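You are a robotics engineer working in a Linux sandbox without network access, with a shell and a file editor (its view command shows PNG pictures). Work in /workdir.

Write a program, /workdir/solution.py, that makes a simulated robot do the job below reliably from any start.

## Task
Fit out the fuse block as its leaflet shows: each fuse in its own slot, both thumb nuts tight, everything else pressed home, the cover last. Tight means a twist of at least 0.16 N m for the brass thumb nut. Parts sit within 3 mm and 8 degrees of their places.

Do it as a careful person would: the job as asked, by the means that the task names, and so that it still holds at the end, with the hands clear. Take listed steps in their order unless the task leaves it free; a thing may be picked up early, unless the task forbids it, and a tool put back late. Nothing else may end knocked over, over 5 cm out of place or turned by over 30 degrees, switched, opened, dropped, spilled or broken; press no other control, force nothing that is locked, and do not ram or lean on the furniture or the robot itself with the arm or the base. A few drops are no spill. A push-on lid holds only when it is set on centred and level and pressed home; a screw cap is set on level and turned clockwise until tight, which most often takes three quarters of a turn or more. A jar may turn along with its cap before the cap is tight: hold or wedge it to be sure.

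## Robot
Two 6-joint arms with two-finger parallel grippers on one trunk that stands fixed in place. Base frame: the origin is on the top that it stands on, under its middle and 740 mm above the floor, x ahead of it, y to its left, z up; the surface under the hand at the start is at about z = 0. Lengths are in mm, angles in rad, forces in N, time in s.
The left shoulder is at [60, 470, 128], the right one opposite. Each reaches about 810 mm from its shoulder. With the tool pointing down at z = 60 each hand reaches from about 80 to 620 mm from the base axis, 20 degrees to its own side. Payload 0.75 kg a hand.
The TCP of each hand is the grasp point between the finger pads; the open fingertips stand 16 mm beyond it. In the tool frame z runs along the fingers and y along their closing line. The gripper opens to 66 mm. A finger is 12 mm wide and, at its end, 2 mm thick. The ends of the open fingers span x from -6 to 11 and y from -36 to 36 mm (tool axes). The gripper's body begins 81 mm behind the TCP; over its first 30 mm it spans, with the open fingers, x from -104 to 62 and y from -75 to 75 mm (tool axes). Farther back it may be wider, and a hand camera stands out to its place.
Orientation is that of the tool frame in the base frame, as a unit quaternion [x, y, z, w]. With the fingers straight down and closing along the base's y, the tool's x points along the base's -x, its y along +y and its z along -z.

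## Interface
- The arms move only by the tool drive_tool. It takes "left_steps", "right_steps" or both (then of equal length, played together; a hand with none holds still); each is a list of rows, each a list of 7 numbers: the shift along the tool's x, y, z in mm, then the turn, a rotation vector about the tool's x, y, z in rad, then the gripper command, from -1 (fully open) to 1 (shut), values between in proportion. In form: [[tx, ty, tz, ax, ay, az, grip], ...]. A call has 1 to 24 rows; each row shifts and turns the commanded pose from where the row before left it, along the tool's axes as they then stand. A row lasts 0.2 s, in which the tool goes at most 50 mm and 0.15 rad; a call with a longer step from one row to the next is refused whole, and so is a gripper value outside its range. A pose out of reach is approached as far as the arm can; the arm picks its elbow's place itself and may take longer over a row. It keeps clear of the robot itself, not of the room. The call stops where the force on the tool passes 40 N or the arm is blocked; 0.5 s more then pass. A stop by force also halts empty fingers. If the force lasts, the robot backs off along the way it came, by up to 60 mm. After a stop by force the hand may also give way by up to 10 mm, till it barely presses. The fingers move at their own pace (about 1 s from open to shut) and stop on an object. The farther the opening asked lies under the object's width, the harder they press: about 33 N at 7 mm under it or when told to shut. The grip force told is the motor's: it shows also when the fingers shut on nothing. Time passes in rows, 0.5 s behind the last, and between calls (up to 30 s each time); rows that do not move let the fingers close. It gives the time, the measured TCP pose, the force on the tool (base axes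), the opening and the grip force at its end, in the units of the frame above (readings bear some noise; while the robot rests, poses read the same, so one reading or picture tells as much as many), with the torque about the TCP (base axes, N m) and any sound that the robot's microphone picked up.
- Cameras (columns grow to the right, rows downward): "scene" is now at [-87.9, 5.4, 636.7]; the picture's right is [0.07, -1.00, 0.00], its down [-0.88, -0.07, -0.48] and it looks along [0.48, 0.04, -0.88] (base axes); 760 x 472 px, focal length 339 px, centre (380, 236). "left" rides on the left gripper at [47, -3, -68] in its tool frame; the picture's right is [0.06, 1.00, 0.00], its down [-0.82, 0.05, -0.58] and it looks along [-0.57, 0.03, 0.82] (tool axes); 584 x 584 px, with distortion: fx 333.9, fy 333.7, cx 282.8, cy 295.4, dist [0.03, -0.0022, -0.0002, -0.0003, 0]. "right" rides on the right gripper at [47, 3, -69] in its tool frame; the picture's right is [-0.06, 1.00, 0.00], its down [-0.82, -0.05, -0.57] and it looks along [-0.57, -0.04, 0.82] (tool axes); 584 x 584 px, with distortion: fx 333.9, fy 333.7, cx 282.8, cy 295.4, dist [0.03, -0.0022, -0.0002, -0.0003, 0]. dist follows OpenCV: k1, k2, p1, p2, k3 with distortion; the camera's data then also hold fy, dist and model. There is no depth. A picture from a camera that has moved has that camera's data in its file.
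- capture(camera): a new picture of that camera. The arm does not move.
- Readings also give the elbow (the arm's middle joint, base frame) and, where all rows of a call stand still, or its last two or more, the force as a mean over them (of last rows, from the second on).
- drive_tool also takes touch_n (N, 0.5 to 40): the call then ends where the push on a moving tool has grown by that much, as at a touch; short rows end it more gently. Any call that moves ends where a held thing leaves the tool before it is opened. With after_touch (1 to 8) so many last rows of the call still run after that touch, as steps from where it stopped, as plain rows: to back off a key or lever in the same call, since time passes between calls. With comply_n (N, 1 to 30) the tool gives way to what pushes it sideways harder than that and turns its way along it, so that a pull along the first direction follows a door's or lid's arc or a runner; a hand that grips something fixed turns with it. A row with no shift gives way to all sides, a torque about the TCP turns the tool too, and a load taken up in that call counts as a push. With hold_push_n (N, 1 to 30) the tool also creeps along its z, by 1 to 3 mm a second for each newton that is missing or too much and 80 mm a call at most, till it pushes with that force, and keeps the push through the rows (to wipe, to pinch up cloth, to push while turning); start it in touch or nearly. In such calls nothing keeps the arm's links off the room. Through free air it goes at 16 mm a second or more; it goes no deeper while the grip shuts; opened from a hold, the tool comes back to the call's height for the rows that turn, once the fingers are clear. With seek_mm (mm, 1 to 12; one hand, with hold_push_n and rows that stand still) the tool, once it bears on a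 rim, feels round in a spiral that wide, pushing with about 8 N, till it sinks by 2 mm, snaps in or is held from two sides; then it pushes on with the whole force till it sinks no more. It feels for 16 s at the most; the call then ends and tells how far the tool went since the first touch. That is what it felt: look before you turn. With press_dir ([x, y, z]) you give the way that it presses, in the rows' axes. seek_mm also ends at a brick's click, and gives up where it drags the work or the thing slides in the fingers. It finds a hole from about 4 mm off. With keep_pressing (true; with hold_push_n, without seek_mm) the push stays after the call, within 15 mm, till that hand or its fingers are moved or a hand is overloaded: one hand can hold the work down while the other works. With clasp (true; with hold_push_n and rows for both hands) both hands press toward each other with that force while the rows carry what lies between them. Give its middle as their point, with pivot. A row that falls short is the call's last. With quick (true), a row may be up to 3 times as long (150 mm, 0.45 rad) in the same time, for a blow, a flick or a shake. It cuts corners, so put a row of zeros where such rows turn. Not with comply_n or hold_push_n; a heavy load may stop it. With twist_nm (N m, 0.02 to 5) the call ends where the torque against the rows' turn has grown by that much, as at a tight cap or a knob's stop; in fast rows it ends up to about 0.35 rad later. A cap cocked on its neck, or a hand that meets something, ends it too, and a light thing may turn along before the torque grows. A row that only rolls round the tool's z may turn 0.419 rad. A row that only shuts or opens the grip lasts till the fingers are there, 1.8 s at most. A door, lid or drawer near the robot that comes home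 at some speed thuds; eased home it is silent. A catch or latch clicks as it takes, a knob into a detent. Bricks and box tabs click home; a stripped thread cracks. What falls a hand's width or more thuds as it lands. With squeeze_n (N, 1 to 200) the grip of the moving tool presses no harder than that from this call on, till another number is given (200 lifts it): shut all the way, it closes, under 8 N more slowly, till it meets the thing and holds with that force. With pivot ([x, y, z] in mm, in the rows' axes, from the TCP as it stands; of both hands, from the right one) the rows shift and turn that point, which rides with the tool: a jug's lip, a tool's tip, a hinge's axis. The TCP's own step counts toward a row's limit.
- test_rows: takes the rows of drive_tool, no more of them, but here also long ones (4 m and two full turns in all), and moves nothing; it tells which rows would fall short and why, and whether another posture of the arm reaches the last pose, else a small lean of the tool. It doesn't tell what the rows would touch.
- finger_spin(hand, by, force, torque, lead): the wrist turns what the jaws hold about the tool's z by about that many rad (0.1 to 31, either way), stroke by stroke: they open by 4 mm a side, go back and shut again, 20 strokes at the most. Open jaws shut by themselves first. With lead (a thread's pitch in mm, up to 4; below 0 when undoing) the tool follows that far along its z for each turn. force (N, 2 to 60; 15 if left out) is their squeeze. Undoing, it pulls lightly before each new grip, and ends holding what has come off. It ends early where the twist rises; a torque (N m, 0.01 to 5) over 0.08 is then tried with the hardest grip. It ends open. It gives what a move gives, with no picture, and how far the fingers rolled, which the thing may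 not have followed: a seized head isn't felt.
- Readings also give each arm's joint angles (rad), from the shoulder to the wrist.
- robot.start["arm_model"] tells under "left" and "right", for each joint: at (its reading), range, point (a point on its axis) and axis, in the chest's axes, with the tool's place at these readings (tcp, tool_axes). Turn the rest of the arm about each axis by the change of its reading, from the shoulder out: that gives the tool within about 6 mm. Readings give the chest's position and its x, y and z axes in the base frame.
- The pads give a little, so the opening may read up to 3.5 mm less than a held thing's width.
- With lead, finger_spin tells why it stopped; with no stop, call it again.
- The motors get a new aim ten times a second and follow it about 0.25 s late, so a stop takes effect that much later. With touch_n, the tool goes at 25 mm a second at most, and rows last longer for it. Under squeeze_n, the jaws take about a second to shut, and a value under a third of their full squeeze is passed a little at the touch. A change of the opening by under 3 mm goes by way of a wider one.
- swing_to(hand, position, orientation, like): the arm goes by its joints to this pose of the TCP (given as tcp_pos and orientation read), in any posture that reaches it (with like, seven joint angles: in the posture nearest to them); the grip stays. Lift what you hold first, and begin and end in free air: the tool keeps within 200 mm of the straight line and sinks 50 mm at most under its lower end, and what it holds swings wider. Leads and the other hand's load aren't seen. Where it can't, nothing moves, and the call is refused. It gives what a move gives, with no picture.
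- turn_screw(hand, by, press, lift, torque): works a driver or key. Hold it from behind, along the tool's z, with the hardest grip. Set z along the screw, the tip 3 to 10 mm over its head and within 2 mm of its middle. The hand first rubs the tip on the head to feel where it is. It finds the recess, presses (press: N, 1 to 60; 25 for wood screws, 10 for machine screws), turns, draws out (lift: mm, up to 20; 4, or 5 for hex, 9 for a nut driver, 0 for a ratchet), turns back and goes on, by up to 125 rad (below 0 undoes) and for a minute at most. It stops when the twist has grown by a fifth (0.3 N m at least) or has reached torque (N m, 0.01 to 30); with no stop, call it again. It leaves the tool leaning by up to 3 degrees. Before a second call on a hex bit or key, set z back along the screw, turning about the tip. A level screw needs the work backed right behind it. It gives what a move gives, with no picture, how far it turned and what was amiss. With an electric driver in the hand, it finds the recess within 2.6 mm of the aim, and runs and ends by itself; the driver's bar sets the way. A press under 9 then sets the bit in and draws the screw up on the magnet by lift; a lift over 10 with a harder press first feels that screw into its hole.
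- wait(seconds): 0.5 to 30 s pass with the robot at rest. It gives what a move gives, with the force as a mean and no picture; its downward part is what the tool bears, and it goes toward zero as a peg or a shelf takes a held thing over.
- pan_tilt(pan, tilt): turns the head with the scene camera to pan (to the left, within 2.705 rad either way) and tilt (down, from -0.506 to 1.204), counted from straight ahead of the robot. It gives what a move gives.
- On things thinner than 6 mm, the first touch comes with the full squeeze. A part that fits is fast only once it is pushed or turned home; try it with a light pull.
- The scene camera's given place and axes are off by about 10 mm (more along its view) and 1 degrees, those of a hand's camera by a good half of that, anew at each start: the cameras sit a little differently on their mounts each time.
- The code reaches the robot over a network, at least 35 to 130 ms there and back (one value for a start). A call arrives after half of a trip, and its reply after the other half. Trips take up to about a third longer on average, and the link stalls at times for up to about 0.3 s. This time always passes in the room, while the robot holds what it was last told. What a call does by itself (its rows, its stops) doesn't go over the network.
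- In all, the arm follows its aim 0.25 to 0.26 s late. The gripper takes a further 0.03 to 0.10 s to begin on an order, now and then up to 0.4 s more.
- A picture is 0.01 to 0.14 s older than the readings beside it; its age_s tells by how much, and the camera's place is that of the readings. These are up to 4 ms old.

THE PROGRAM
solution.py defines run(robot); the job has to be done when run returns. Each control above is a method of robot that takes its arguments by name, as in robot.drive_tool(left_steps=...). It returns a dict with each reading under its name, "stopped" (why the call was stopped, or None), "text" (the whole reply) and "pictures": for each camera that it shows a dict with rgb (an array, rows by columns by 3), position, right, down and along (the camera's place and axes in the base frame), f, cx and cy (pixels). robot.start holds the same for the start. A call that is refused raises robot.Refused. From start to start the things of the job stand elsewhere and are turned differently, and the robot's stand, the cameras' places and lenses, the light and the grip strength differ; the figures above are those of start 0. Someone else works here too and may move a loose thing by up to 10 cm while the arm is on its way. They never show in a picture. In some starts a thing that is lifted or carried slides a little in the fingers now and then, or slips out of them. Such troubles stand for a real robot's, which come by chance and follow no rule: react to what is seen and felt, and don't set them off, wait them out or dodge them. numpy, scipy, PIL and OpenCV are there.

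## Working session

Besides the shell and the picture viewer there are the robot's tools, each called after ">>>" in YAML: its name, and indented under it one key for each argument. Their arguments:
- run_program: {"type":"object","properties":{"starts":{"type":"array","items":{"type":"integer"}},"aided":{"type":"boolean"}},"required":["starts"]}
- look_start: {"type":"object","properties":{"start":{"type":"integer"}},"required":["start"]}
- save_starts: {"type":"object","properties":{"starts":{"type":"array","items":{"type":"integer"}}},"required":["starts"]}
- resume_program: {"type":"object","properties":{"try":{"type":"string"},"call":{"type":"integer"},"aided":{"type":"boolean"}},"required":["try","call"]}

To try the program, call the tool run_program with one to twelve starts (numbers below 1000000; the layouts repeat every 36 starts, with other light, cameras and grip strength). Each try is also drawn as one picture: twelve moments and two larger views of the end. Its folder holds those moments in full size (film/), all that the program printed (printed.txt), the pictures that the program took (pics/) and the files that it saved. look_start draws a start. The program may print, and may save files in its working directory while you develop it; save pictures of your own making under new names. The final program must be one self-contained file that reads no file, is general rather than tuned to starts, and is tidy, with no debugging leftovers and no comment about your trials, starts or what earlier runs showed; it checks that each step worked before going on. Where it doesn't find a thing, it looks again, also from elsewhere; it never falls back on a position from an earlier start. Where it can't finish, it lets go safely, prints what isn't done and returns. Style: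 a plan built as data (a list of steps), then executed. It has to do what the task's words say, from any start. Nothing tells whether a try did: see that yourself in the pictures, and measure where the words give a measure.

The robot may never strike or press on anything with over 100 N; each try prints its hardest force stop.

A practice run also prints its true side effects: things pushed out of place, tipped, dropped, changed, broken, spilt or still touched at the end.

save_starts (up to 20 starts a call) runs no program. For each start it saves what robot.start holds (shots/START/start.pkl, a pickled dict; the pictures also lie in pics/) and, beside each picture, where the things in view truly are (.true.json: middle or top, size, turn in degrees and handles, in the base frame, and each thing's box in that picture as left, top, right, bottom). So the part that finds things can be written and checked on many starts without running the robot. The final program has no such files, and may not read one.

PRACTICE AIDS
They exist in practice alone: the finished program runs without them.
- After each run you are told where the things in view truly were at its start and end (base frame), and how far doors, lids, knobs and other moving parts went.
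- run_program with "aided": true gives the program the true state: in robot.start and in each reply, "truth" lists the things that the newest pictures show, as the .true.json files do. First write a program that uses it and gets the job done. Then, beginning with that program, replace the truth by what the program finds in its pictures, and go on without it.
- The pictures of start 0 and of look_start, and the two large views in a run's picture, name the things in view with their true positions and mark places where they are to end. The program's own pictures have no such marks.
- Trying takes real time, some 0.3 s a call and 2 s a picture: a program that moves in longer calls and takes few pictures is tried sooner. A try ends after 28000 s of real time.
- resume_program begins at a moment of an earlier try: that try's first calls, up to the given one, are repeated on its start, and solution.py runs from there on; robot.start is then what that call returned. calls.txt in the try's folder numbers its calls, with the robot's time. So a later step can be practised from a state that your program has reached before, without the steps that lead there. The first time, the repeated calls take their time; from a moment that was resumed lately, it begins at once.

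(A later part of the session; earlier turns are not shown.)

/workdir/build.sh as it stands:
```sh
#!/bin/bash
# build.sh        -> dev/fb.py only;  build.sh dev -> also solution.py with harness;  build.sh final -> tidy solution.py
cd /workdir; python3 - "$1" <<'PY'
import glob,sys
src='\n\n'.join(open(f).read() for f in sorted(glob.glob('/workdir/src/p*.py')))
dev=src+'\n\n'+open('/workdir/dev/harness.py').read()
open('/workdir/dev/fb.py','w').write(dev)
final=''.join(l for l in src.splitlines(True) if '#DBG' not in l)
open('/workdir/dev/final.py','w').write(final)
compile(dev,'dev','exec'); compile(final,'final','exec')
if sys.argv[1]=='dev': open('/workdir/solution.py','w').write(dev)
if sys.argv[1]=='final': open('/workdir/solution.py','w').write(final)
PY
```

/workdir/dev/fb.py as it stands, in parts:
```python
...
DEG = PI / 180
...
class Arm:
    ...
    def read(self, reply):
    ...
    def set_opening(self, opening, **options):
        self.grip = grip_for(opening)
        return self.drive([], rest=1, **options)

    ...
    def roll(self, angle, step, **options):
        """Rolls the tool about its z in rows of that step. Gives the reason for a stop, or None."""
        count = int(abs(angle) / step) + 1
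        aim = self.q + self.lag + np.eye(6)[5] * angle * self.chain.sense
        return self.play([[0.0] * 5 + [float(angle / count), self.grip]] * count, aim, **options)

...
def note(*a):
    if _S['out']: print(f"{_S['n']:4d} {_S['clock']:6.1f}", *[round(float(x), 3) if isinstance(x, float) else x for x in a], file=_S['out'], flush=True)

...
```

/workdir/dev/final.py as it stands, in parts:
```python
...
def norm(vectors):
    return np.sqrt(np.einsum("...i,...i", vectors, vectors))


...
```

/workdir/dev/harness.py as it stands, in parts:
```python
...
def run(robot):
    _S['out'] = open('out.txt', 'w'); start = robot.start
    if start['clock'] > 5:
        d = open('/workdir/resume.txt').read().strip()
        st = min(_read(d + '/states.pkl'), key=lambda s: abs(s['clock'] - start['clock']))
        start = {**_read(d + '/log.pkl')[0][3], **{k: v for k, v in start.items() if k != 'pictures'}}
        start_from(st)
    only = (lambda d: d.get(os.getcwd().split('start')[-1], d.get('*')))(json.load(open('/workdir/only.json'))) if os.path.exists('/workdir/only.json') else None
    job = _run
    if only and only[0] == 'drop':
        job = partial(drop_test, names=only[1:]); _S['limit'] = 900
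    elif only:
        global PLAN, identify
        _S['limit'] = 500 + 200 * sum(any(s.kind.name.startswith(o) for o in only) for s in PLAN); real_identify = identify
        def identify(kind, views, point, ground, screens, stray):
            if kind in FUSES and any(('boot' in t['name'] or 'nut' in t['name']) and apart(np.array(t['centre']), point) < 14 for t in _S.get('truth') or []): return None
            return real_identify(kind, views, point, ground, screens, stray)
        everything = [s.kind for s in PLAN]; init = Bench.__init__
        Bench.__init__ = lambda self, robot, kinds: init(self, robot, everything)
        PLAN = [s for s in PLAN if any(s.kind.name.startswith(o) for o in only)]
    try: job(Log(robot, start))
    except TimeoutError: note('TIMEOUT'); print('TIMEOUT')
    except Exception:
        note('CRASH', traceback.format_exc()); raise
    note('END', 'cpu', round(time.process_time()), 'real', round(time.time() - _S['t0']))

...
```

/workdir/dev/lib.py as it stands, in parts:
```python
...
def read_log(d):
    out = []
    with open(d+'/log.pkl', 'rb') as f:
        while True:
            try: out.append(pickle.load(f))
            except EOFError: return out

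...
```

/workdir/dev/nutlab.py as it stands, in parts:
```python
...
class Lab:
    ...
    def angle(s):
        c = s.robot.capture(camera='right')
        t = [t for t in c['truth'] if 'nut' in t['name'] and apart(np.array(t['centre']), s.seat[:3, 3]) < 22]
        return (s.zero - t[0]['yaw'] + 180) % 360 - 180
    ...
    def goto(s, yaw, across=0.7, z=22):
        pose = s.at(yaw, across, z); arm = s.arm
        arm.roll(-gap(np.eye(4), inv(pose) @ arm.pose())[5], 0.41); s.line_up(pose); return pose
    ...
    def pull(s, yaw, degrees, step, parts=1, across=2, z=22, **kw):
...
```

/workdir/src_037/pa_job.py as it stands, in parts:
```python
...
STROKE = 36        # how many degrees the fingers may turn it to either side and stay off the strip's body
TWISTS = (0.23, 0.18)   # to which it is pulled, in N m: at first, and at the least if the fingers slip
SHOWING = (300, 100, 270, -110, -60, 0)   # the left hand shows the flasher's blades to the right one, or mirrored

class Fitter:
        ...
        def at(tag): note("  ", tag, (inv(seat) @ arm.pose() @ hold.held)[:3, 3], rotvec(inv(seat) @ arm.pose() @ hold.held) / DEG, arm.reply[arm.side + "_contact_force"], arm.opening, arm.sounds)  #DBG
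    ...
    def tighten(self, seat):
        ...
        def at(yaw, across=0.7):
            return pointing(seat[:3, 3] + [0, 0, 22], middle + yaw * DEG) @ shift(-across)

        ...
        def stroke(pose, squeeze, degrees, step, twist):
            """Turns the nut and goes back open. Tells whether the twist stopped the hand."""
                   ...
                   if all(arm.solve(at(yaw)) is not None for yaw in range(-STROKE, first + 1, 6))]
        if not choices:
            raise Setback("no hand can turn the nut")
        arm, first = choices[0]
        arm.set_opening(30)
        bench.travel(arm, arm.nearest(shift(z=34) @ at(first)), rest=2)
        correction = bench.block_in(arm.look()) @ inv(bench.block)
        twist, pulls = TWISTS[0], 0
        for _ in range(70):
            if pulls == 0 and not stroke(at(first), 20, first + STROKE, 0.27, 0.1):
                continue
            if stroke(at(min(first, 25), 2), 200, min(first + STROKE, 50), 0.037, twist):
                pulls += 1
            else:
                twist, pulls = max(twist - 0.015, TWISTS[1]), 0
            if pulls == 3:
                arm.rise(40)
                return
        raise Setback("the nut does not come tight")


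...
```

```bash
cd /workdir && cp final_037.py solution.py && cut -c13-260 $(ls -d runs/*_start240 | tail -1)/out.txt | head -70
```

```text
block here [ 0.15 -0.27 -0.26] [-0.04 -0.13  0.09]
undone to -21.0
V1 z19 a2 30..-12
  pull 30 42 0.037 turned 41 False [0.18] F [1.8, 4.0, 1.5] 20.0 [-0.84  0.21  0.15] [-0.01 -1.5   0.51]  A 10.0
  pull 30 42 0.037 turned 42 False [0.1] F [0.0, 3.7, 1.7] 20.2 [-0.62  0.14  1.74] [-1.55 -2.91  1.63]  A 15.0
undone to 1.0
V4 z21 a2 slower
  pull 28 46 0.018 turned 45 False [0.22] F [-1.4, 3.5, -0.4] 20.9 [-0.3   0.03  3.53] [-2.27 -3.96  3.68]  A 18.0
  pull 28 46 0.018 turned 46 False [0.1] F [1.1, 2.5, 1.5] 20.1 [-0.86 -0.    1.53] [-2.71 -4.49  2.03]  A 19.0
undone to -21.0
V5 z19 a4 25..-10
  pull 25 35 0.037 turned 34 False [0.21] F [-1.2, 3.6, 2.0] 19.9 [-1.39  0.23  0.83] [-1.01 -3.2   1.16]  A 8.0
  pull 25 35 0.037 turned 35 False [0.08] F [0.0, 2.0, 1.6] 20.3 [-0.86  0.18  1.44] [-2.71 -4.15  1.65]  A 15.0
undone to 1.0
V6 z18 a0.7 30..-20
  pull 30 50 0.037 turned 49 False [0.18] F [0.9, 2.7, 1.1] 19.6 [-0.95  0.22  0.74] [-2.75 -3.42  1.73]  A 16.0
  pull 30 50 0.037 turned 50 False [0.11] F [-0.1, 3.8, 0.5] 20.2 [-1.71  0.11  1.16] [-2.35 -2.99  1.94]  A 22.0
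undone to -21.0
V1 z19 a2 30..-12
  pull 30 42 0.037 turned 41 False [0.23] F [0.9, 1.6, 1.7] 19.8 [-0.85  0.    1.95] [-1.09 -2.46  2.03]  A 10.0
  pull 30 42 0.037 turned 42 False [0.08] F [0.7, 3.2, 0.0] 19.6 [-0.63  0.09  1.66] [-1.46 -2.85  2.55]  A 15.0
undone to 2.0
V4 z21 a2 slower
  pull 28 46 0.018 turned 46 False [0.17] F [-0.8, 2.3, 5.2] 19.9 [-0.44  0.2   1.13] [-1.54 -2.99  2.03]  A 16.0
  pull 28 46 0.018 turned 45 False [0.15] F [-0.6, 3.8, 0.1] 20.6 [-2.21  0.14  3.52] [-3.59 -5.1   3.42]  A 21.0
undone to -21.0
V5 z19 a4 25..-10
  pull 25 35 0.037 turned 34 False [0.24] F [1.1, 6.0, -0.8] 20.0 [-0.67 -0.04  0.77] [-0.34 -2.54  1.2 ]  A 8.0
  pull 25 35 0.037 turned 35 False [0.1] F [-0.6, 2.8, 2.1] 20.0 [-0.93  0.06  1.36] [-1.9  -3.79  1.56]  A 14.0
undone to 1.0
V6 z18 a0.7 30..-20
  pull 30 50 0.037 turned 49 False [0.12] F [1.1, 4.1, -0.5] 20.5 [-0.89  0.13  1.15] [-2.1  -2.95  1.93]  A 15.0
  pull 30 50 0.037 turned 49 False [0.17] F [2.5, 2.2, 2.2] 19.7 [-0.69  0.15  1.76] [-2.32 -3.39  2.57]  A 22.0
```

```bash
cd /workdir && cat > dev/lab3.py <<'E'

def undo(s):
    for i in range(5):
        a = s.angle()
        if a < 14: break
        if a < 25 and i < 2: s.goto(-20, 2, 20); s.arm.set_opening(0, squeeze_n=200); s.arm.roll(-(a - 4 + 12 * i) * DEG, 0.06)
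        else: s.goto(-25, 4, 19); s.arm.set_opening(0, squeeze_n=200); s.arm.roll(-50 * DEG, 0.06)
        s.arm.set_opening(30)
    note('undone to', a)

def run(robot):
    L = Lab(robot, 21)
    try:
        undo(L); note('A'); [L.pull(30, 50, 0.037, z=20, across=0.7, twist_nm=0.4) for _ in range(5)]
        undo(L); note('B'); [L.pull(36, 60, 0.037, z=20, across=0.7, twist_nm=0.4) for _ in range(4)]
        undo(L); note('C'); [L.pull(36, 58, 0.06, z=20, across=2, twist_nm=0.4) for _ in range(4)]
        undo(L); note('D'); [L.pull(36, 70, 0.037, z=20, across=0.7, twist_nm=0.4) for _ in range(4)]
    except Exception: note('CRASH', traceback.format_exc())
E
cat dev/fb.py dev/nutlab.py dev/lab3.py > solution.py
```

```text
(no output)
```

>>> resume_program:
  try: "036_start240"
  call: 344
  aided: true

```text
start 240: the program ran to its end; ended at 1056 s after 256 calls; force stops 0; side effects: none; picture: runs/041_start240/film.png
truly, at the start (base frame, mm): main fuse strip middle [132.0, -231.0, 7.0], turned 45.0 degrees; orange fuse middle [297.0, 371.0, 3.0], turned 85.0 degrees; red fuse middle [168.0, -9.0, 7.0], turned -3.0 degrees; blue fuse middle [385.0, 246.0, 3.0], turned -136.0 degrees; yellow fuse middle [388.0, 10.0, 3.0], turned 147.0 degrees; white fuse middle [386.0, -119.0, 3.0], turned -6.0 degrees; green fuse middle [412.0, 118.0, 3.0], turned -39.0 degrees; black relay middle [12.0, 148.0, 18.0], turned 144.0 degrees; black relay middle [136.0, 85.0, 18.0], turned -33.0 degrees; silver flasher can middle [413.0, 185.0, 22.0], turned 33.0 degrees; brass thumb nut middle [199.0, -405.0, 7.0], turned 154.0 degrees; red stud boot middle [358.0, -250.0, 7.0], turned -145.0 degrees; brass thumb nut middle [424.0, -162.0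, 7.0], turned 111.0 degrees; red stud boot middle [176.0, -319.0, 7.0], turned -42.0 degrees; clear cover middle [369.0, -404.0, 48.0], turned 137.0 degrees; fuse rest middle [270.0, 205.0, 7.0], turned -90.0 degrees
truly, at the end (base frame, mm): main fuse strip middle [244.0, -168.0, 50.0], turned -91.0 degrees; orange fuse middle [297.0, 371.0, 3.0], turned 85.0 degrees; red fuse middle [168.0, -9.0, 7.0], turned -3.0 degrees; blue fuse middle [385.0, 246.0, 3.0], turned -136.0 degrees; yellow fuse middle [388.0, 10.0, 3.0], turned 147.0 degrees; white fuse middle [386.0, -119.0, 3.0], turned -6.0 degrees; green fuse middle [412.0, 118.0, 3.0], turned -39.0 degrees; black relay middle [12.0, 148.0, 18.0], turned 144.0 degrees; black relay middle [136.0, 85.0, 18.0], turned -33.0 degrees; silver flasher can middle [413.0, 185.0, 22.0], turned 33.0 degrees; brass thumb nut middle [199.0, -405.0, 7.0], turned 154.0 degrees; red stud boot middle [358.0, -250.0, 7.0], turned -145.0 degrees; brass thumb nut middle [273.0, -168.0, 51.0], turned -119.0 degrees; red stud boot middle [176.0, -319.0, 7.0], turned -42.0 degrees; clear cover middle [369.0, -404.0, 48.0], turned 137.0 degrees; leaflet middle [558.0, 27.0, 133.0], turned -88.0 degrees
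```

```bash
cd /workdir && cp final_037.py solution.py && cut -c13-260 $(ls -d runs/*_start240 | tail -1)/out.txt | head -70
```

```text
block here [ 0.07 -0.26 -0.17] [ 0.17 -0.14  0.02]
undone to -22.0
A
  pull 30 50 0.037 turned 50 False [0.23] F [-0.6, 0.7, 3.7] 20.0 [0.   0.29 0.35] [-0.78 -1.4   0.76]  A 15.0
  pull 30 50 0.037 turned 49 False [0.11] F [1.2, 2.5, 0.1] 19.6 [-1.39  0.05  2.12] [-1.93 -3.01  2.33]  A 25.0
  pull 30 50 0.037 turned 49 False [0.1] F [0.8, 2.6, 0.8] 19.4 [0.06 0.22 1.05] [-0.87 -1.38  1.42]  A 25.0
  pull 30 50 0.037 turned 49 False [0.15] F [0.4, 3.5, 0.1] 20.4 [-0.93  0.12  2.14] [-1.86 -2.84  2.34]  A 37.0
  pull 30 50 0.037 turned 50 False [0.17] F [0.7, 3.1, 0.1] 20.3 [-1.06  0.11  0.73] [-1.01 -1.57  1.32]  A 37.0
undone to 26.0
B
  pull 36 60 0.037 turned 60 False [0.16] F [1.3, 3.4, 0.0] 20.0 [-1.1   0.17  1.52] [-1.37 -3.57  2.03]  A 23.0
  pull 36 60 0.037 turned 59 False [0.27] F [0.9, 3.6, -0.5] 20.2 [-0.59  0.16  2.14] [-1.21 -2.72  2.43]  A 43.0
  pull 36 60 0.037 turned 59 False [0.24] F [0.7, 5.9, -0.3] 20.3 [-0.74  0.17  0.64] [-2.05 -4.18  1.65]  A 43.0
  pull 36 60 0.037 turned 60 False [0.17] F [1.4, 4.9, 0.4] 20.0 [-0.48 -0.16  1.21] [-1.18 -2.61  2.2 ]  A 44.0
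undone to 34.0
C
  pull 36 58 0.06 turned 57 False [0.34] F [0.5, 1.8, 3.2] 20.3 [1.13 0.27 2.86] [-0.98 -4.33  3.45]  A 44.0
  pull 36 58 0.06 turned 57 False [0.25] F [0.8, 5.5, 0.8] 20.0 [-1.13 -0.05  0.06] [-1.72 -5.02  1.22]  A 44.0
  pull 36 58 0.06 turned 57 False [0.23] F [1.8, 4.5, -0.2] 20.4 [0.18 0.37 1.34] [-0.92 -3.85  1.8 ]  A 44.0
  pull 36 58 0.06 turned 57 False [0.17] F [0.1, 5.0, 4.9] 19.6 [0.78 0.27 2.23] [-1.06 -4.56  2.7 ]  A 59.0
undone to 42.0
D
  pull 36 70 0.037 turned 69 False [0.43] F [3.0, 2.5, 0.3] 20.0 [-1.79  0.28  2.05] [-0.77 -3.01  2.15]  A 56.0
  pull 36 70 0.037 turned 69 False [0.22] F [1.9, 5.4, -0.5] 20.3 [-1.35  0.19  1.73] [-0.45 -2.9   2.31]  A 62.0
  pull 36 70 0.037 turned 70 False [0.19] F [0.9, 4.3, -0.2] 19.9 [-1.26 -0.1   1.44] [-0.14 -1.98  1.92]  A 64.0
  pull 36 70 0.037 turned 69 False [0.22] F [2.7, -0.9, 0.8] 20.1 [-0.58  0.28  2.15] [2.24 4.5  2.35]  A 74.0
```

```bash
cd /workdir/dev && python3 - <<'E'
from sub import *
f='/workdir/src/pa_job.py'
s=open(f).read()
a='TWISTS = (0.23, 0.18)   # to which it is pulled, in N m: at first, and at the least if the fingers slip\n'
b='TWISTS = (0.33, 0.2)   # read at the wrist, friction included, in N m: the aim, and the least if the fingers slip\n'
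assert a in s; s=s.replace(a,b)
a='''        for _ in range(70):
            if pulls == 0 and not stroke(at(first), 20, first + STROKE, 0.27, 0.1):
                continue
            if stroke(at(min(first, 25), 2), 200, min(first + STROKE, 50), 0.037, twist):
                pulls += 1
            else:
                twist, pulls = max(twist - 0.015, TWISTS[1]), 0
'''
b='''        for _ in range(90):
            if pulls == 0 and not stroke(at(first), 20, first + STROKE, 0.27, 0.1):
                twist = TWISTS[0]   # the nut still runs freely
            elif stroke(at(min(first, 25), 2), 200, min(first + STROKE, 50), 0.037, twist):
                pulls += 1
            else:
                twist, pulls = max(twist - 0.025, TWISTS[1]), 0
'''
assert a in s; s=s.replace(a,b)
open(f,'w').write(s)
f='/workdir/dev/harness.py'
s=open(f).read(); s=s.replace("500 + 200 * sum(","500 + 450 * sum("); open(f,'w').write(s)
E
cd /workdir && echo '{"*": ["main", "thumb"]}' > only.json && ./build.sh dev && diff src_037/pa_job.py src/pa_job.py
```

```text
7c7
< TWISTS = (0.23, 0.18)   # to which it is pulled, in N m: at first, and at the least if the fingers slip
---
> TWISTS = (0.33, 0.2)   # read at the wrist, friction included, in N m: the aim, and the least if the fingers slip
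326c326
<         for _ in range(70):
---
>         for _ in range(90):
328,329c328,329
<                 continue
<             if stroke(at(min(first, 25), 2), 200, min(first + STROKE, 50), 0.037, twist):
---
>                 twist = TWISTS[0]   # the nut still runs freely
>             elif stroke(at(min(first, 25), 2), 200, min(first + STROKE, 50), 0.037, twist):
332c332
<                 twist, pulls = max(twist - 0.015, TWISTS[1]), 0
---
>                 twist, pulls = max(twist - 0.025, TWISTS[1]), 0
```

>>> run_program:
  starts: [240,184,189,190,219,218,245,201]
  aided: true

```text
start 240: the program ran to its end; ended at 1220 s after 733 calls; force stops 0; side effects: none; picture: runs/042_start240/film.png
truly, at the start (base frame, mm): main fuse strip middle [132.0, -231.0, 7.0], turned 45.0 degrees; orange fuse middle [297.0, 371.0, 3.0], turned 85.0 degrees; red fuse middle [168.0, -9.0, 7.0], turned -3.0 degrees; blue fuse middle [385.0, 246.0, 3.0], turned -136.0 degrees; yellow fuse middle [388.0, 10.0, 3.0], turned 147.0 degrees; white fuse middle [386.0, -119.0, 3.0], turned -6.0 degrees; green fuse middle [412.0, 118.0, 3.0], turned -39.0 degrees; black relay middle [12.0, 148.0, 18.0], turned 144.0 degrees; black relay middle [136.0, 85.0, 18.0], turned -33.0 degrees; silver flasher can middle [413.0, 185.0, 22.0], turned 33.0 degrees; brass thumb nut middle [199.0, -405.0, 7.0], turned 154.0 degrees; red stud boot middle [358.0, -250.0, 7.0], turned -145.0 degrees; brass thumb nut middle [424.0, -162.0, 7.0], turned 111.0 degrees; red stud boot middle [176.0, -319.0, 7.0], turned -42.0 degrees; clear cover middle [369.0, -404.0, 48.0], turned 137.0 degrees; fuse rest middle [270.0, 205.0, 7.0], turned -90.0 degrees
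truly, at the end (base frame, mm): orange fuse middle [297.0, 371.0, 3.0], turned 85.0 degrees; red fuse middle [168.0, -9.0, 7.0], turned -3.0 degrees; blue fuse middle [385.0, 246.0, 3.0], turned -136.0 degrees; yellow fuse middle [388.0, 10.0, 3.0], turned 147.0 degrees; white fuse middle [386.0, -119.0, 3.0], turned -6.0 degrees; green fuse middle [412.0, 118.0, 3.0], turned -39.0 degrees; black relay middle [12.0, 148.0, 18.0], turned 144.0 degrees; black relay middle [136.0, 85.0, 18.0], turned -33.0 degrees; silver flasher can middle [413.0, 185.0, 22.0], turned 33.0 degrees; red stud boot middle [358.0, -250.0, 7.0], turned -145.0 degrees; red stud boot middle [176.0, -319.0, 7.0], turned -42.0 degrees; clear cover middle [369.0, -404.0, 48.0], turned 137.0 degrees; fuse rest middle [270.0, 205.0, 7.0], turned -90.0 degrees
The block is fitted out.

start 184: the program ran to its end; ended at 1109 s after 647 calls; force stops 0; side effects: none; picture: runs/042_start184/film.png
truly, at the start (base frame, mm): main fuse strip middle [265.0, -339.0, 7.0], turned 59.0 degrees; orange fuse middle [426.0, 328.0, 3.0], turned -101.0 degrees; red fuse middle [423.0, 112.0, 3.0], turned 46.0 degrees; blue fuse middle [476.0, 79.0, 3.0], turned 83.0 degrees; white fuse middle [435.0, 188.0, 3.0], turned 48.0 degrees; green fuse middle [159.0, 75.0, 3.0], turned -128.0 degrees; black relay middle [430.0, -31.0, 18.0], turned 165.0 degrees; black relay middle [168.0, 226.0, 18.0], turned 21.0 degrees; silver flasher can middle [461.0, 33.0, 22.0], turned 71.0 degrees; brass thumb nut middle [300.0, -248.0, 7.0], turned 160.0 degrees; red stud boot middle [103.0, -145.0, 7.0], turned -67.0 degrees; brass thumb nut middle [154.0, -84.0, 7.0], turned -45.0 degrees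; red stud boot middle [233.0, -106.0, 7.0], turned -63.0 degrees; clear cover middle [509.0, -217.0, 48.0], turned -116.0 degrees; leaflet middle [605.0, 221.0, 133.0], turned -89.0 degrees; fuse rest middle [320.0, 355.0, 7.0], turned -90.0 degrees
truly, at the end (base frame, mm): main fuse strip middle [294.0, -19.0, 50.0], turned -90.0 degrees; orange fuse middle [426.0, 328.0, 3.0], turned -101.0 degrees; blue fuse middle [476.0, 79.0, 3.0], turned 83.0 degrees; yellow fuse middle [207.0, 311.0, 3.0], turned -24.0 degrees; green fuse middle [159.0, 75.0, 3.0], turned -128.0 degrees; black relay middle [430.0, -31.0, 18.0], turned 165.0 degrees; black relay middle [168.0, 226.0, 18.0], turned 21.0 degrees; silver flasher can middle [461.0, 33.0, 22.0], turned 71.0 degrees; brass thumb nut middle [267.0, -18.0, 51.0], turned -94.0 degrees; red stud boot middle [103.0, -145.0, 7.0], turned -67.0 degrees; brass thumb nut middle [323.0, -18.0, 51.0], turned 32.0 degrees; red stud boot middle [233.0, -106.0, 7.0], turned -63.0 degrees; clear cover middle [509.0, -217.0, 48.0], turned -116.0 degrees; fuse rest middle [320.0, 355.0, 7.0], turned -90.0 degrees; leaflet middle [605.0, 221.0, 133.0], turned -89.0 degrees
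The block is fitted out.

start 189: the program ran to its end; ended at 1133 s after 668 calls; force stops 0; side effects: none; picture: runs/042_start189/film.png
truly, at the start (base frame, mm): main fuse strip middle [122.0, -125.0, 7.0], turned -172.0 degrees; orange fuse middle [315.0, 421.0, 3.0], turned -32.0 degrees; red fuse middle [158.0, 247.0, 3.0], turned 107.0 degrees; blue fuse middle [120.0, 295.0, 3.0], turned 14.0 degrees; yellow fuse middle [485.0, 204.0, 3.0], turned -47.0 degrees; white fuse middle [206.0, 307.0, 3.0], turned -81.0 degrees; green fuse middle [305.0, 108.0, 3.0], turned 167.0 degrees; black relay middle [435.0, 76.0, 18.0], turned 3.0 degrees; black relay middle [379.0, -4.0, 18.0], turned 155.0 degrees; silver flasher can middle [113.0, 16.0, 22.0], turned -48.0 degrees; brass thumb nut middle [461.0, -11.0, 7.0], turned 28.0 degrees; brass thumb nut middle [417.0, -112.0, 7.0], turned 30.0 degrees; red stud boot middle [397.0, -198.0, 7.0], turned -96.0 degrees; clear cover middle [546.0, -241.0, 48.0], turned -27.0 degrees; fuse rest middle [320.0, 255.0, 7.0], turned -90.0 degrees; leaflet middle [622.0, 118.0, 133.0], turned -93.0 degrees
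truly, at the end (base frame, mm): main fuse strip middle [294.0, -119.0, 50.0], turned 90.0 degrees; orange fuse middle [315.0, 421.0, 3.0], turned -32.0 degrees; red fuse middle [158.0, 247.0, 3.0], turned 107.0 degrees; blue fuse middle [120.0, 295.0, 3.0], turned 14.0 degrees; yellow fuse middle [485.0, 204.0, 3.0], turned -47.0 degrees; white fuse middle [206.0, 307.0, 3.0], turned -81.0 degrees; green fuse middle [305.0, 108.0, 3.0], turned 167.0 degrees; black relay middle [435.0, 76.0, 18.0], turned 3.0 degrees; black relay middle [379.0, -4.0, 18.0], turned 155.0 degrees; silver flasher can middle [113.0, 16.0, 22.0], turned -48.0 degrees; brass thumb nut middle [323.0, -118.0, 51.0], turned -48.0 degrees; red stud boot middle [287.0, -406.0, 7.0], turned 38.0 degrees; brass thumb nut middle [267.0, -118.0, 51.0], turned -175.0 degrees; red stud boot middle [397.0, -198.0, 7.0], turned -96.0 degrees; clear cover middle [546.0, -241.0, 48.0], turned -27.0 degrees; fuse rest middle [320.0, 255.0, 7.0], turned -90.0 degrees
The block is fitted out.

start 190: the program ran to its end; ended at 1006 s after 586 calls; force stops 0; side effects: none; picture: runs/042_start190/film.png
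truly, at the start (base frame, mm): main fuse strip middle [182.0, -268.0, 7.0], turned -145.0 degrees; orange fuse middle [354.0, 437.0, 3.0], turned 19.0 degrees; red fuse middle [149.0, 37.0, 3.0], turned -171.0 degrees; blue fuse middle [450.0, 203.0, 3.0], turned -71.0 degrees; yellow fuse middle [424.0, 19.0, 3.0], turned -19.0 degrees; white fuse middle [139.0, 118.0, 3.0], turned -166.0 degrees; green fuse middle [390.0, 17.0, 3.0], turned 51.0 degrees; black relay middle [179.0, 376.0, 18.0], turned -49.0 degrees; black relay middle [454.0, 302.0, 18.0], turned -11.0 degrees; silver flasher can middle [486.0, 65.0, 22.0], turned -164.0 degrees; brass thumb nut middle [458.0, -164.0, 7.0], turned -130.0 degrees; red stud boot middle [530.0, -388.0, 7.0], turned 143.0 degrees; brass thumb nut middle [183.0, -197.0, 7.0], turned -105.0 degrees; red stud boot middle [461.0, -102.0, 7.0], turned 104.0 degrees; clear cover middle [412.0, -317.0, 48.0], turned -80.0 degrees; fuse rest middle [320.0, 255.0, 7.0], turned -90.0 degrees
truly, at the end (base frame, mm): main fuse strip middle [294.0, -118.0, 50.0], turned 90.0 degrees; orange fuse middle [354.0, 437.0, 3.0], turned 19.0 degrees; red fuse middle [149.0, 37.0, 3.0], turned -171.0 degrees; blue fuse middle [450.0, 203.0, 3.0], turned -71.0 degrees; yellow fuse middle [424.0, 19.0, 3.0], turned -19.0 degrees; white fuse middle [139.0, 118.0, 3.0], turned -166.0 degrees; green fuse middle [390.0, 17.0, 3.0], turned 51.0 degrees; black relay middle [179.0, 376.0, 18.0], turned -49.0 degrees; black relay middle [454.0, 302.0, 18.0], turned -11.0 degrees; silver flasher can middle [486.0, 65.0, 22.0], turned -164.0 degrees; brass thumb nut middle [323.0, -118.0, 51.0], turned -50.0 degrees; red stud boot middle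 [530.0, -388.0, 7.0], turned 143.0 degrees; brass thumb nut middle [267.0, -118.0, 51.0], turned 171.0 degrees; red stud boot middle [461.0, -102.0, 7.0], turned 104.0 degrees; clear cover middle [412.0, -317.0, 48.0], turned -80.0 degrees; fuse rest middle [320.0, 255.0, 7.0], turned -90.0 degrees
The block is fitted out.

start 219: the program ran to its end; ended at 1293 s after 672 calls; force stops 0; side effects: none; picture: runs/042_start219/film.png
truly, at the start (base frame, mm): main fuse strip middle [22.0, -231.0, 7.0], turned -70.0 degrees; orange fuse middle [336.0, 250.0, 3.0], turned 133.0 degrees; blue fuse middle [199.0, 543.0, 3.0], turned 167.0 degrees; yellow fuse middle [353.0, 354.0, 3.0], turned 108.0 degrees; white fuse middle [274.0, 529.0, 3.0], turned 164.0 degrees; green fuse middle [114.0, 263.0, 3.0], turned 112.0 degrees; black relay middle [382.0, 432.0, 18.0], turned -107.0 degrees; black relay middle [357.0, 145.0, 18.0], turned -166.0 degrees; silver flasher can middle [116.0, 180.0, 22.0], turned 104.0 degrees; brass thumb nut middle [157.0, -250.0, 7.0], turned -95.0 degrees; red stud boot middle [98.0, -149.0, 7.0], turned 39.0 degrees; brass thumb nut middle [327.0, -38.0, 7.0], turned 75.0 degrees; red stud boot middle [73.0, -91.0, 7.0], turned -140.0 degrees; clear cover middle [310.0, -302.0, 48.0], turned -111.0 degrees; fuse rest middle [220.0, 355.0, 7.0], turned -90.0 degrees
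truly, at the end (base frame, mm): main fuse strip middle [194.0, -18.0, 50.0], turned 89.0 degrees; orange fuse middle [336.0, 250.0, 3.0], turned 133.0 degrees; red fuse middle [54.0, 240.0, 3.0], turned 143.0 degrees; blue fuse middle [199.0, 543.0, 3.0], turned 167.0 degrees; yellow fuse middle [353.0, 354.0, 3.0], turned 108.0 degrees; white fuse middle [274.0, 529.0, 3.0], turned 164.0 degrees; green fuse middle [114.0, 263.0, 3.0], turned 112.0 degrees; black relay middle [382.0, 432.0, 18.0], turned -107.0 degrees; black relay middle [357.0, 145.0, 18.0], turned -166.0 degrees; silver flasher can middle [116.0, 180.0, 22.0], turned 104.0 degrees; brass thumb nut middle [167.0, -18.0, 51.0], turned -18.0 degrees; red stud boot middle [98.0, -149.0, 7.0], turned 39.0 degrees; brass thumb nut middle [223.0, -18.0, 51.0], turned -45.0 degrees; red stud boot middle [73.0, -91.0, 7.0], turned -140.0 degrees; clear cover middle [310.0, -302.0, 48.0], turned -111.0 degrees; fuse rest middle [220.0, 355.0, 7.0], turned -90.0 degrees
Setback: the main fuse strip does not go home.
The block is fitted out.

start 218: the program ran to its end; ended at 910 s after 520 calls; force stops 0; side effects: none; picture: runs/042_start218/film.png
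truly, at the start (base frame, mm): main fuse strip middle [433.0, -153.0, 7.0], turned -108.0 degrees; orange fuse middle [142.0, 75.0, 3.0], turned -34.0 degrees; red fuse middle [372.0, 406.0, 3.0], turned 93.0 degrees; blue fuse middle [91.0, 204.0, 3.0], turned -8.0 degrees; yellow fuse middle [169.0, -107.0, 3.0], turned 136.0 degrees; white fuse middle [216.0, 390.0, 3.0], turned -128.0 degrees; green fuse middle [138.0, 32.0, 3.0], turned 83.0 degrees; black relay middle [427.0, 115.0, 18.0], turned -147.0 degrees; black relay middle [369.0, 94.0, 18.0], turned 165.0 degrees; silver flasher can middle [142.0, 316.0, 22.0], turned -125.0 degrees; brass thumb nut middle [373.0, -236.0, 7.0], turned 17.0 degrees; brass thumb nut middle [310.0, -238.0, 7.0], turned -90.0 degrees; red stud boot middle [279.0, -199.0, 7.0], turned -59.0 degrees; clear cover middle [445.0, -381.0, 48.0], turned -158.0 degrees; fuse rest middle [320.0, 255.0, 7.0], turned -90.0 degrees; leaflet middle [587.0, -31.0, 133.0], turned -90.0 degrees
truly, at the end (base frame, mm): main fuse strip middle [294.0, -119.0, 50.0], turned -90.0 degrees; orange fuse middle [142.0, 75.0, 3.0], turned -34.0 degrees; red fuse middle [372.0, 406.0, 3.0], turned 93.0 degrees; blue fuse middle [91.0, 204.0, 3.0], turned -8.0 degrees; yellow fuse middle [169.0, -107.0, 3.0], turned 136.0 degrees; white fuse middle [216.0, 390.0, 3.0], turned -128.0 degrees; green fuse middle [138.0, 32.0, 3.0], turned 83.0 degrees; black relay middle [427.0, 115.0, 18.0], turned -147.0 degrees; black relay middle [369.0, 94.0, 18.0], turned 165.0 degrees; silver flasher can middle [142.0, 316.0, 22.0], turned -125.0 degrees; brass thumb nut middle [323.0, -118.0, 51.0], turned 142.0 degrees; red stud boot middle [330.0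, -513.0, 7.0], turned -19.0 degrees; brass thumb nut middle [267.0, -118.0, 51.0], turned 146.0 degrees; red stud boot middle [279.0, -199.0, 7.0], turned -59.0 degrees; clear cover middle [445.0, -381.0, 48.0], turned -158.0 degrees; fuse rest middle [320.0, 255.0, 7.0], turned -90.0 degrees
Setback: the main fuse strip is not where it was seen.
The block is fitted out.

start 245: the program ran to its end; ended at 1010 s after 565 calls; force stops 0; side effects: none; picture: runs/042_start245/film.png
truly, at the start (base frame, mm): main fuse strip middle [190.0, -243.0, 7.0], turned -101.0 degrees; orange fuse middle [496.0, 93.0, 3.0], turned -14.0 degrees; red fuse middle [501.0, 266.0, 3.0], turned -130.0 degrees; blue fuse middle [85.0, 237.0, 3.0], turned 31.0 degrees; yellow fuse middle [239.0, 458.0, 3.0], turned 113.0 degrees; white fuse middle [182.0, -132.0, 3.0], turned 162.0 degrees; green fuse middle [136.0, 237.0, 3.0], turned 134.0 degrees; black relay middle [89.0, 172.0, 18.0], turned -145.0 degrees; black relay middle [424.0, 247.0, 18.0], turned 86.0 degrees; silver flasher can middle [488.0, -55.0, 22.0], turned -91.0 degrees; brass thumb nut middle [186.0, -350.0, 7.0], turned 107.0 degrees; red stud boot middle [425.0, -110.0, 7.0], turned 179.0 degrees; brass thumb nut middle [247.0, -331.0, 7.0], turned -13.0 degrees; red stud boot middle [206.0, -179.0, 7.0], turned -178.0 degrees; clear cover middle [495.0, -346.0, 48.0], turned 129.0 degrees; fuse rest middle [320.0, 255.0, 7.0], turned -90.0 degrees
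truly, at the end (base frame, mm): main fuse strip middle [294.0, -118.0, 50.0], turned 88.0 degrees; red fuse middle [501.0, 266.0, 3.0], turned -130.0 degrees; blue fuse middle [85.0, 237.0, 3.0], turned 31.0 degrees; yellow fuse middle [239.0, 458.0, 3.0], turned 113.0 degrees; white fuse middle [182.0, -132.0, 3.0], turned 162.0 degrees; green fuse middle [136.0, 237.0, 3.0], turned 134.0 degrees; black relay middle [89.0, 172.0, 18.0], turned -145.0 degrees; black relay middle [424.0, 247.0, 18.0], turned 86.0 degrees; silver flasher can middle [488.0, -55.0, 22.0], turned -91.0 degrees; brass thumb nut middle [323.0, -118.0, 51.0], turned -92.0 degrees; red stud boot middle [425.0, -110.0, 7.0], turned 179.0 degrees; brass thumb nut middle [267.0, -118.0, 51.0], turned -67.0 degrees; red stud boot middle [206.0, -179.0, 7.0], turned -178.0 degrees; clear cover middle [495.0, -346.0, 48.0], turned 129.0 degrees; fuse rest middle [320.0, 255.0, 7.0], turned -90.0 degrees
Setback: the main fuse strip is not where it was seen.
Setback: the fingers stand 0.0 mm apart on the thumb nut.
The block is fitted out.

start 201: the program ran to its end; ended at 1125 s after 686 calls; force stops 0; side effects: none; picture: runs/042_start201/film.png
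truly, at the start (base frame, mm): main fuse strip middle [166.0, -65.0, 7.0], turned -93.0 degrees; orange fuse middle [373.0, 500.0, 3.0], turned 104.0 degrees; red fuse middle [209.0, 239.0, 8.0], turned -90.0 degrees; blue fuse middle [397.0, 166.0, 3.0], turned -75.0 degrees; yellow fuse middle [80.0, 295.0, 3.0], turned -77.0 degrees; white fuse middle [126.0, 236.0, 3.0], turned -67.0 degrees; green fuse middle [165.0, 194.0, 7.0], turned 0.0 degrees; black relay middle [442.0, 559.0, 18.0], turned 21.0 degrees; black relay middle [430.0, 260.0, 18.0], turned 151.0 degrees; silver flasher can middle [366.0, 89.0, 22.0], turned 75.0 degrees; brass thumb nut middle [200.0, -171.0, 7.0], turned -132.0 degrees; red stud boot middle [355.0, -219.0, 7.0], turned -102.0 degrees; brass thumb nut middle [184.0, -343.0, 7.0], turned 62.0 degrees; red stud boot middle [352.0, -129.0, 7.0], turned 4.0 degrees; clear cover middle [455.0, -178.0, 48.0], turned -100.0 degrees; leaflet middle [568.0, 162.0, 133.0], turned -91.0 degrees
truly, at the end (base frame, mm): main fuse strip middle [244.0, 32.0, 50.0], turned 89.0 degrees; orange fuse middle [373.0, 500.0, 3.0], turned 104.0 degrees; red fuse middle [209.0, 239.0, 8.0], turned -90.0 degrees; blue fuse middle [397.0, 166.0, 3.0], turned -75.0 degrees; yellow fuse middle [80.0, 295.0, 3.0], turned -77.0 degrees; white fuse middle [126.0, 236.0, 3.0], turned -67.0 degrees; green fuse middle [165.0, 194.0, 7.0], turned 0.0 degrees; black relay middle [442.0, 559.0, 18.0], turned 21.0 degrees; black relay middle [430.0, 260.0, 18.0], turned 151.0 degrees; silver flasher can middle [366.0, 89.0, 22.0], turned 75.0 degrees; brass thumb nut middle [217.0, 32.0, 51.0], turned -31.0 degrees; red stud boot middle [355.0, -219.0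, 7.0], turned -102.0 degrees; brass thumb nut middle [273.0, 32.0, 51.0], turned 160.0 degrees; red stud boot middle [352.0, -129.0, 7.0], turned 4.0 degrees; clear cover middle [455.0, -178.0, 48.0], turned -100.0 degrees; fuse rest middle [270.0, 405.0, 7.0], turned -90.0 degrees
The block is fitted out.
```

```bash
cd /workdir && mv only.json only.json.042 && ./build.sh final && cd dev && python3 - <<'E' | cut -c1-230 | head -30
import lib, glob, numpy as np
END={184:{267:-94,323:32},189:{323:-48,267:-175},190:{323:-50,267:171},219:{167:-18,223:-45},218:{323:142,267:146},245:{323:-92,267:-67},201:{217:-31,273:160},240:{}}
for d in sorted(glob.glob('/workdir/runs/042_start*')):
    L={n:(nm,kw,r) for n,nm,kw,r in lib.read_log(d)}
    st=[l.split() for l in open(d+'/out.txt') if ' stroke ' in l]; ns=[int(s[0]) for s in st]; groups=[[0]]
    for i in range(1,len(ns)):
        if any(L[m][0]=='capture' for m in range(ns[i-1],ns[i]) if m in L): groups.append([])
        groups[-1].append(i)
    for g in groups:
        a,b=ns[g[0]],ns[g[-1]]; c0=max(m for m in L if m<a and L[m][0]=='capture')
        side='right' if 'right_steps' in L[a][1] else 'left'; p=np.array(L[a][2][side+'_tcp_pos'])
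        def nut(m):
            ts=[t for t in L[m][2].get('truth') or [] if 'nut' in t['name'] and np.linalg.norm((np.array(t['centre'])-p)[:2])<22 and t['centre'][2]>45]
            return ts[0] if ts else None
        t0=nut(c0); t1=next((nut(m)['yaw'] for m in sorted(L) if m>b and L[m][0]=='capture' and nut(m)),END[int(d[-3:])].get(round(t0['centre'][0])))
        print(d[-3:],side,'grip',L[b][2][side+'_finger_force'],len(g),'past seat',None if t1 is None else round((t0['yaw']-t1)%360),' '.join(f"{st[i][4]}:{round(float(st[i][5]))}{'*' if 'True' in st[i] else ''}" for i in g[-16:] if st[i][3]=='200'))
E
grep -h "HEARD\|STOP" ../runs/042_start*/out.txt | cut -c13-100 | sort | uniq -c | head; python3 unused.py 2>/dev/null | head -3; awk 'length>120' final.py
```

```text
184 right grip 23.9 36 past seat 26 0.33:49 0.305:41* 0.305:42* 0.305:13*
184 right grip 24.4 39 past seat 24 0.33:49 0.305:16* 0.305:49 0.28:17* 0.28:18* 0.28:19*
189 right grip 25.2 51 past seat 29 0.28:50 0.255:49 0.23:50 0.205:49 0.2:50 0.2:1* 0.2:50 0.2:2* 0.2:32* 0.2:2*
189 right grip 25.3 42 past seat 23 0.33:49 0.305:49 0.28:49 0.255:49 0.23:10* 0.23:9* 0.23:10*
190 right grip 26.6 40 past seat 22 0.33:49 0.305:49 0.28:50 0.255:4* 0.255:5* 0.255:6*
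190 right grip 27.1 38 past seat 21 0.33:49 0.305:49 0.28:23* 0.28:22* 0.28:24*
201 left grip 20.0 48 past seat 22 0.305:49 0.28:50 0.255:49 0.23:50 0.205:50 0.2:49 0.2:4* 0.2:3* 0.2:4*
201 left grip 20.0 42 past seat 20 0.33:49 0.305:49 0.28:49 0.255:49 0.23:14* 0.23:15* 0.23:15*
218 right grip 33.4 34 past seat 24 0.33:20* 0.33:21* 0.33:23*
218 right grip 32.9 34 past seat 23 0.33:16* 0.33:18* 0.33:19*
219 right grip 28.0 40 past seat 26 0.33:49 0.305:48* 0.305:50 0.28:28* 0.28:41* 0.28:47*
219 right grip 28.0 40 past seat 24 0.33:49 0.305:50 0.28:49 0.255:32* 0.255:2* 0.255:2*
240 right grip 20.1 50 past seat 26 0.28:50 0.255:49 0.23:28* 0.23:50 0.205:29* 0.205:49 0.2:50 0.2:2* 0.2:2* 0.2:2*
240 right grip 20.1 43 past seat None 0.33:50 0.305:49 0.28:49 0.255:32* 0.255:49 0.23:35* 0.23:5* 0.23:6*
245 right grip 33.5 35 past seat 20 0.33:50 0.305:14* 0.305:15* 0.305:16*
245 right grip 33.4 34 past seat 23 0.33:20* 0.33:21* 0.33:22*
def run
```

```bash
cd /workdir && sed -i 's/^TWISTS = (0.33, 0.2)/TWISTS = (0.38, 0.2)/' src/pa_job.py && ./build.sh final && ls only.json 2>&1 | head -1; diff final_037.py solution.py; cp solution.py final_043.py; rm -rf src_043; cp -r src src_043; grep -c "note(\|DBG\|open(" solution.py
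```

```text
ls: cannot access 'only.json': No such file or directory
1577c1577
< TWISTS = (0.23, 0.18)   # to which it is pulled, in N m: at first, and at the least if the fingers slip
---
> TWISTS = (0.38, 0.2)   # read at the wrist, friction included, in N m: the aim, and the least if the fingers slip
1875c1875
<         for _ in range(70):
---
>         for _ in range(90):
1877,1878c1877,1878
<                 continue
<             if stroke(at(min(first, 25), 2), 200, min(first + STROKE, 50), 0.037, twist):
---
>                 twist = TWISTS[0]   # the nut still runs freely
>             elif stroke(at(min(first, 25), 2), 200, min(first + STROKE, 50), 0.037, twist):
1881c1881
<                 twist, pulls = max(twist - 0.015, TWISTS[1]), 0
---
>                 twist, pulls = max(twist - 0.025, TWISTS[1]), 0
0
```

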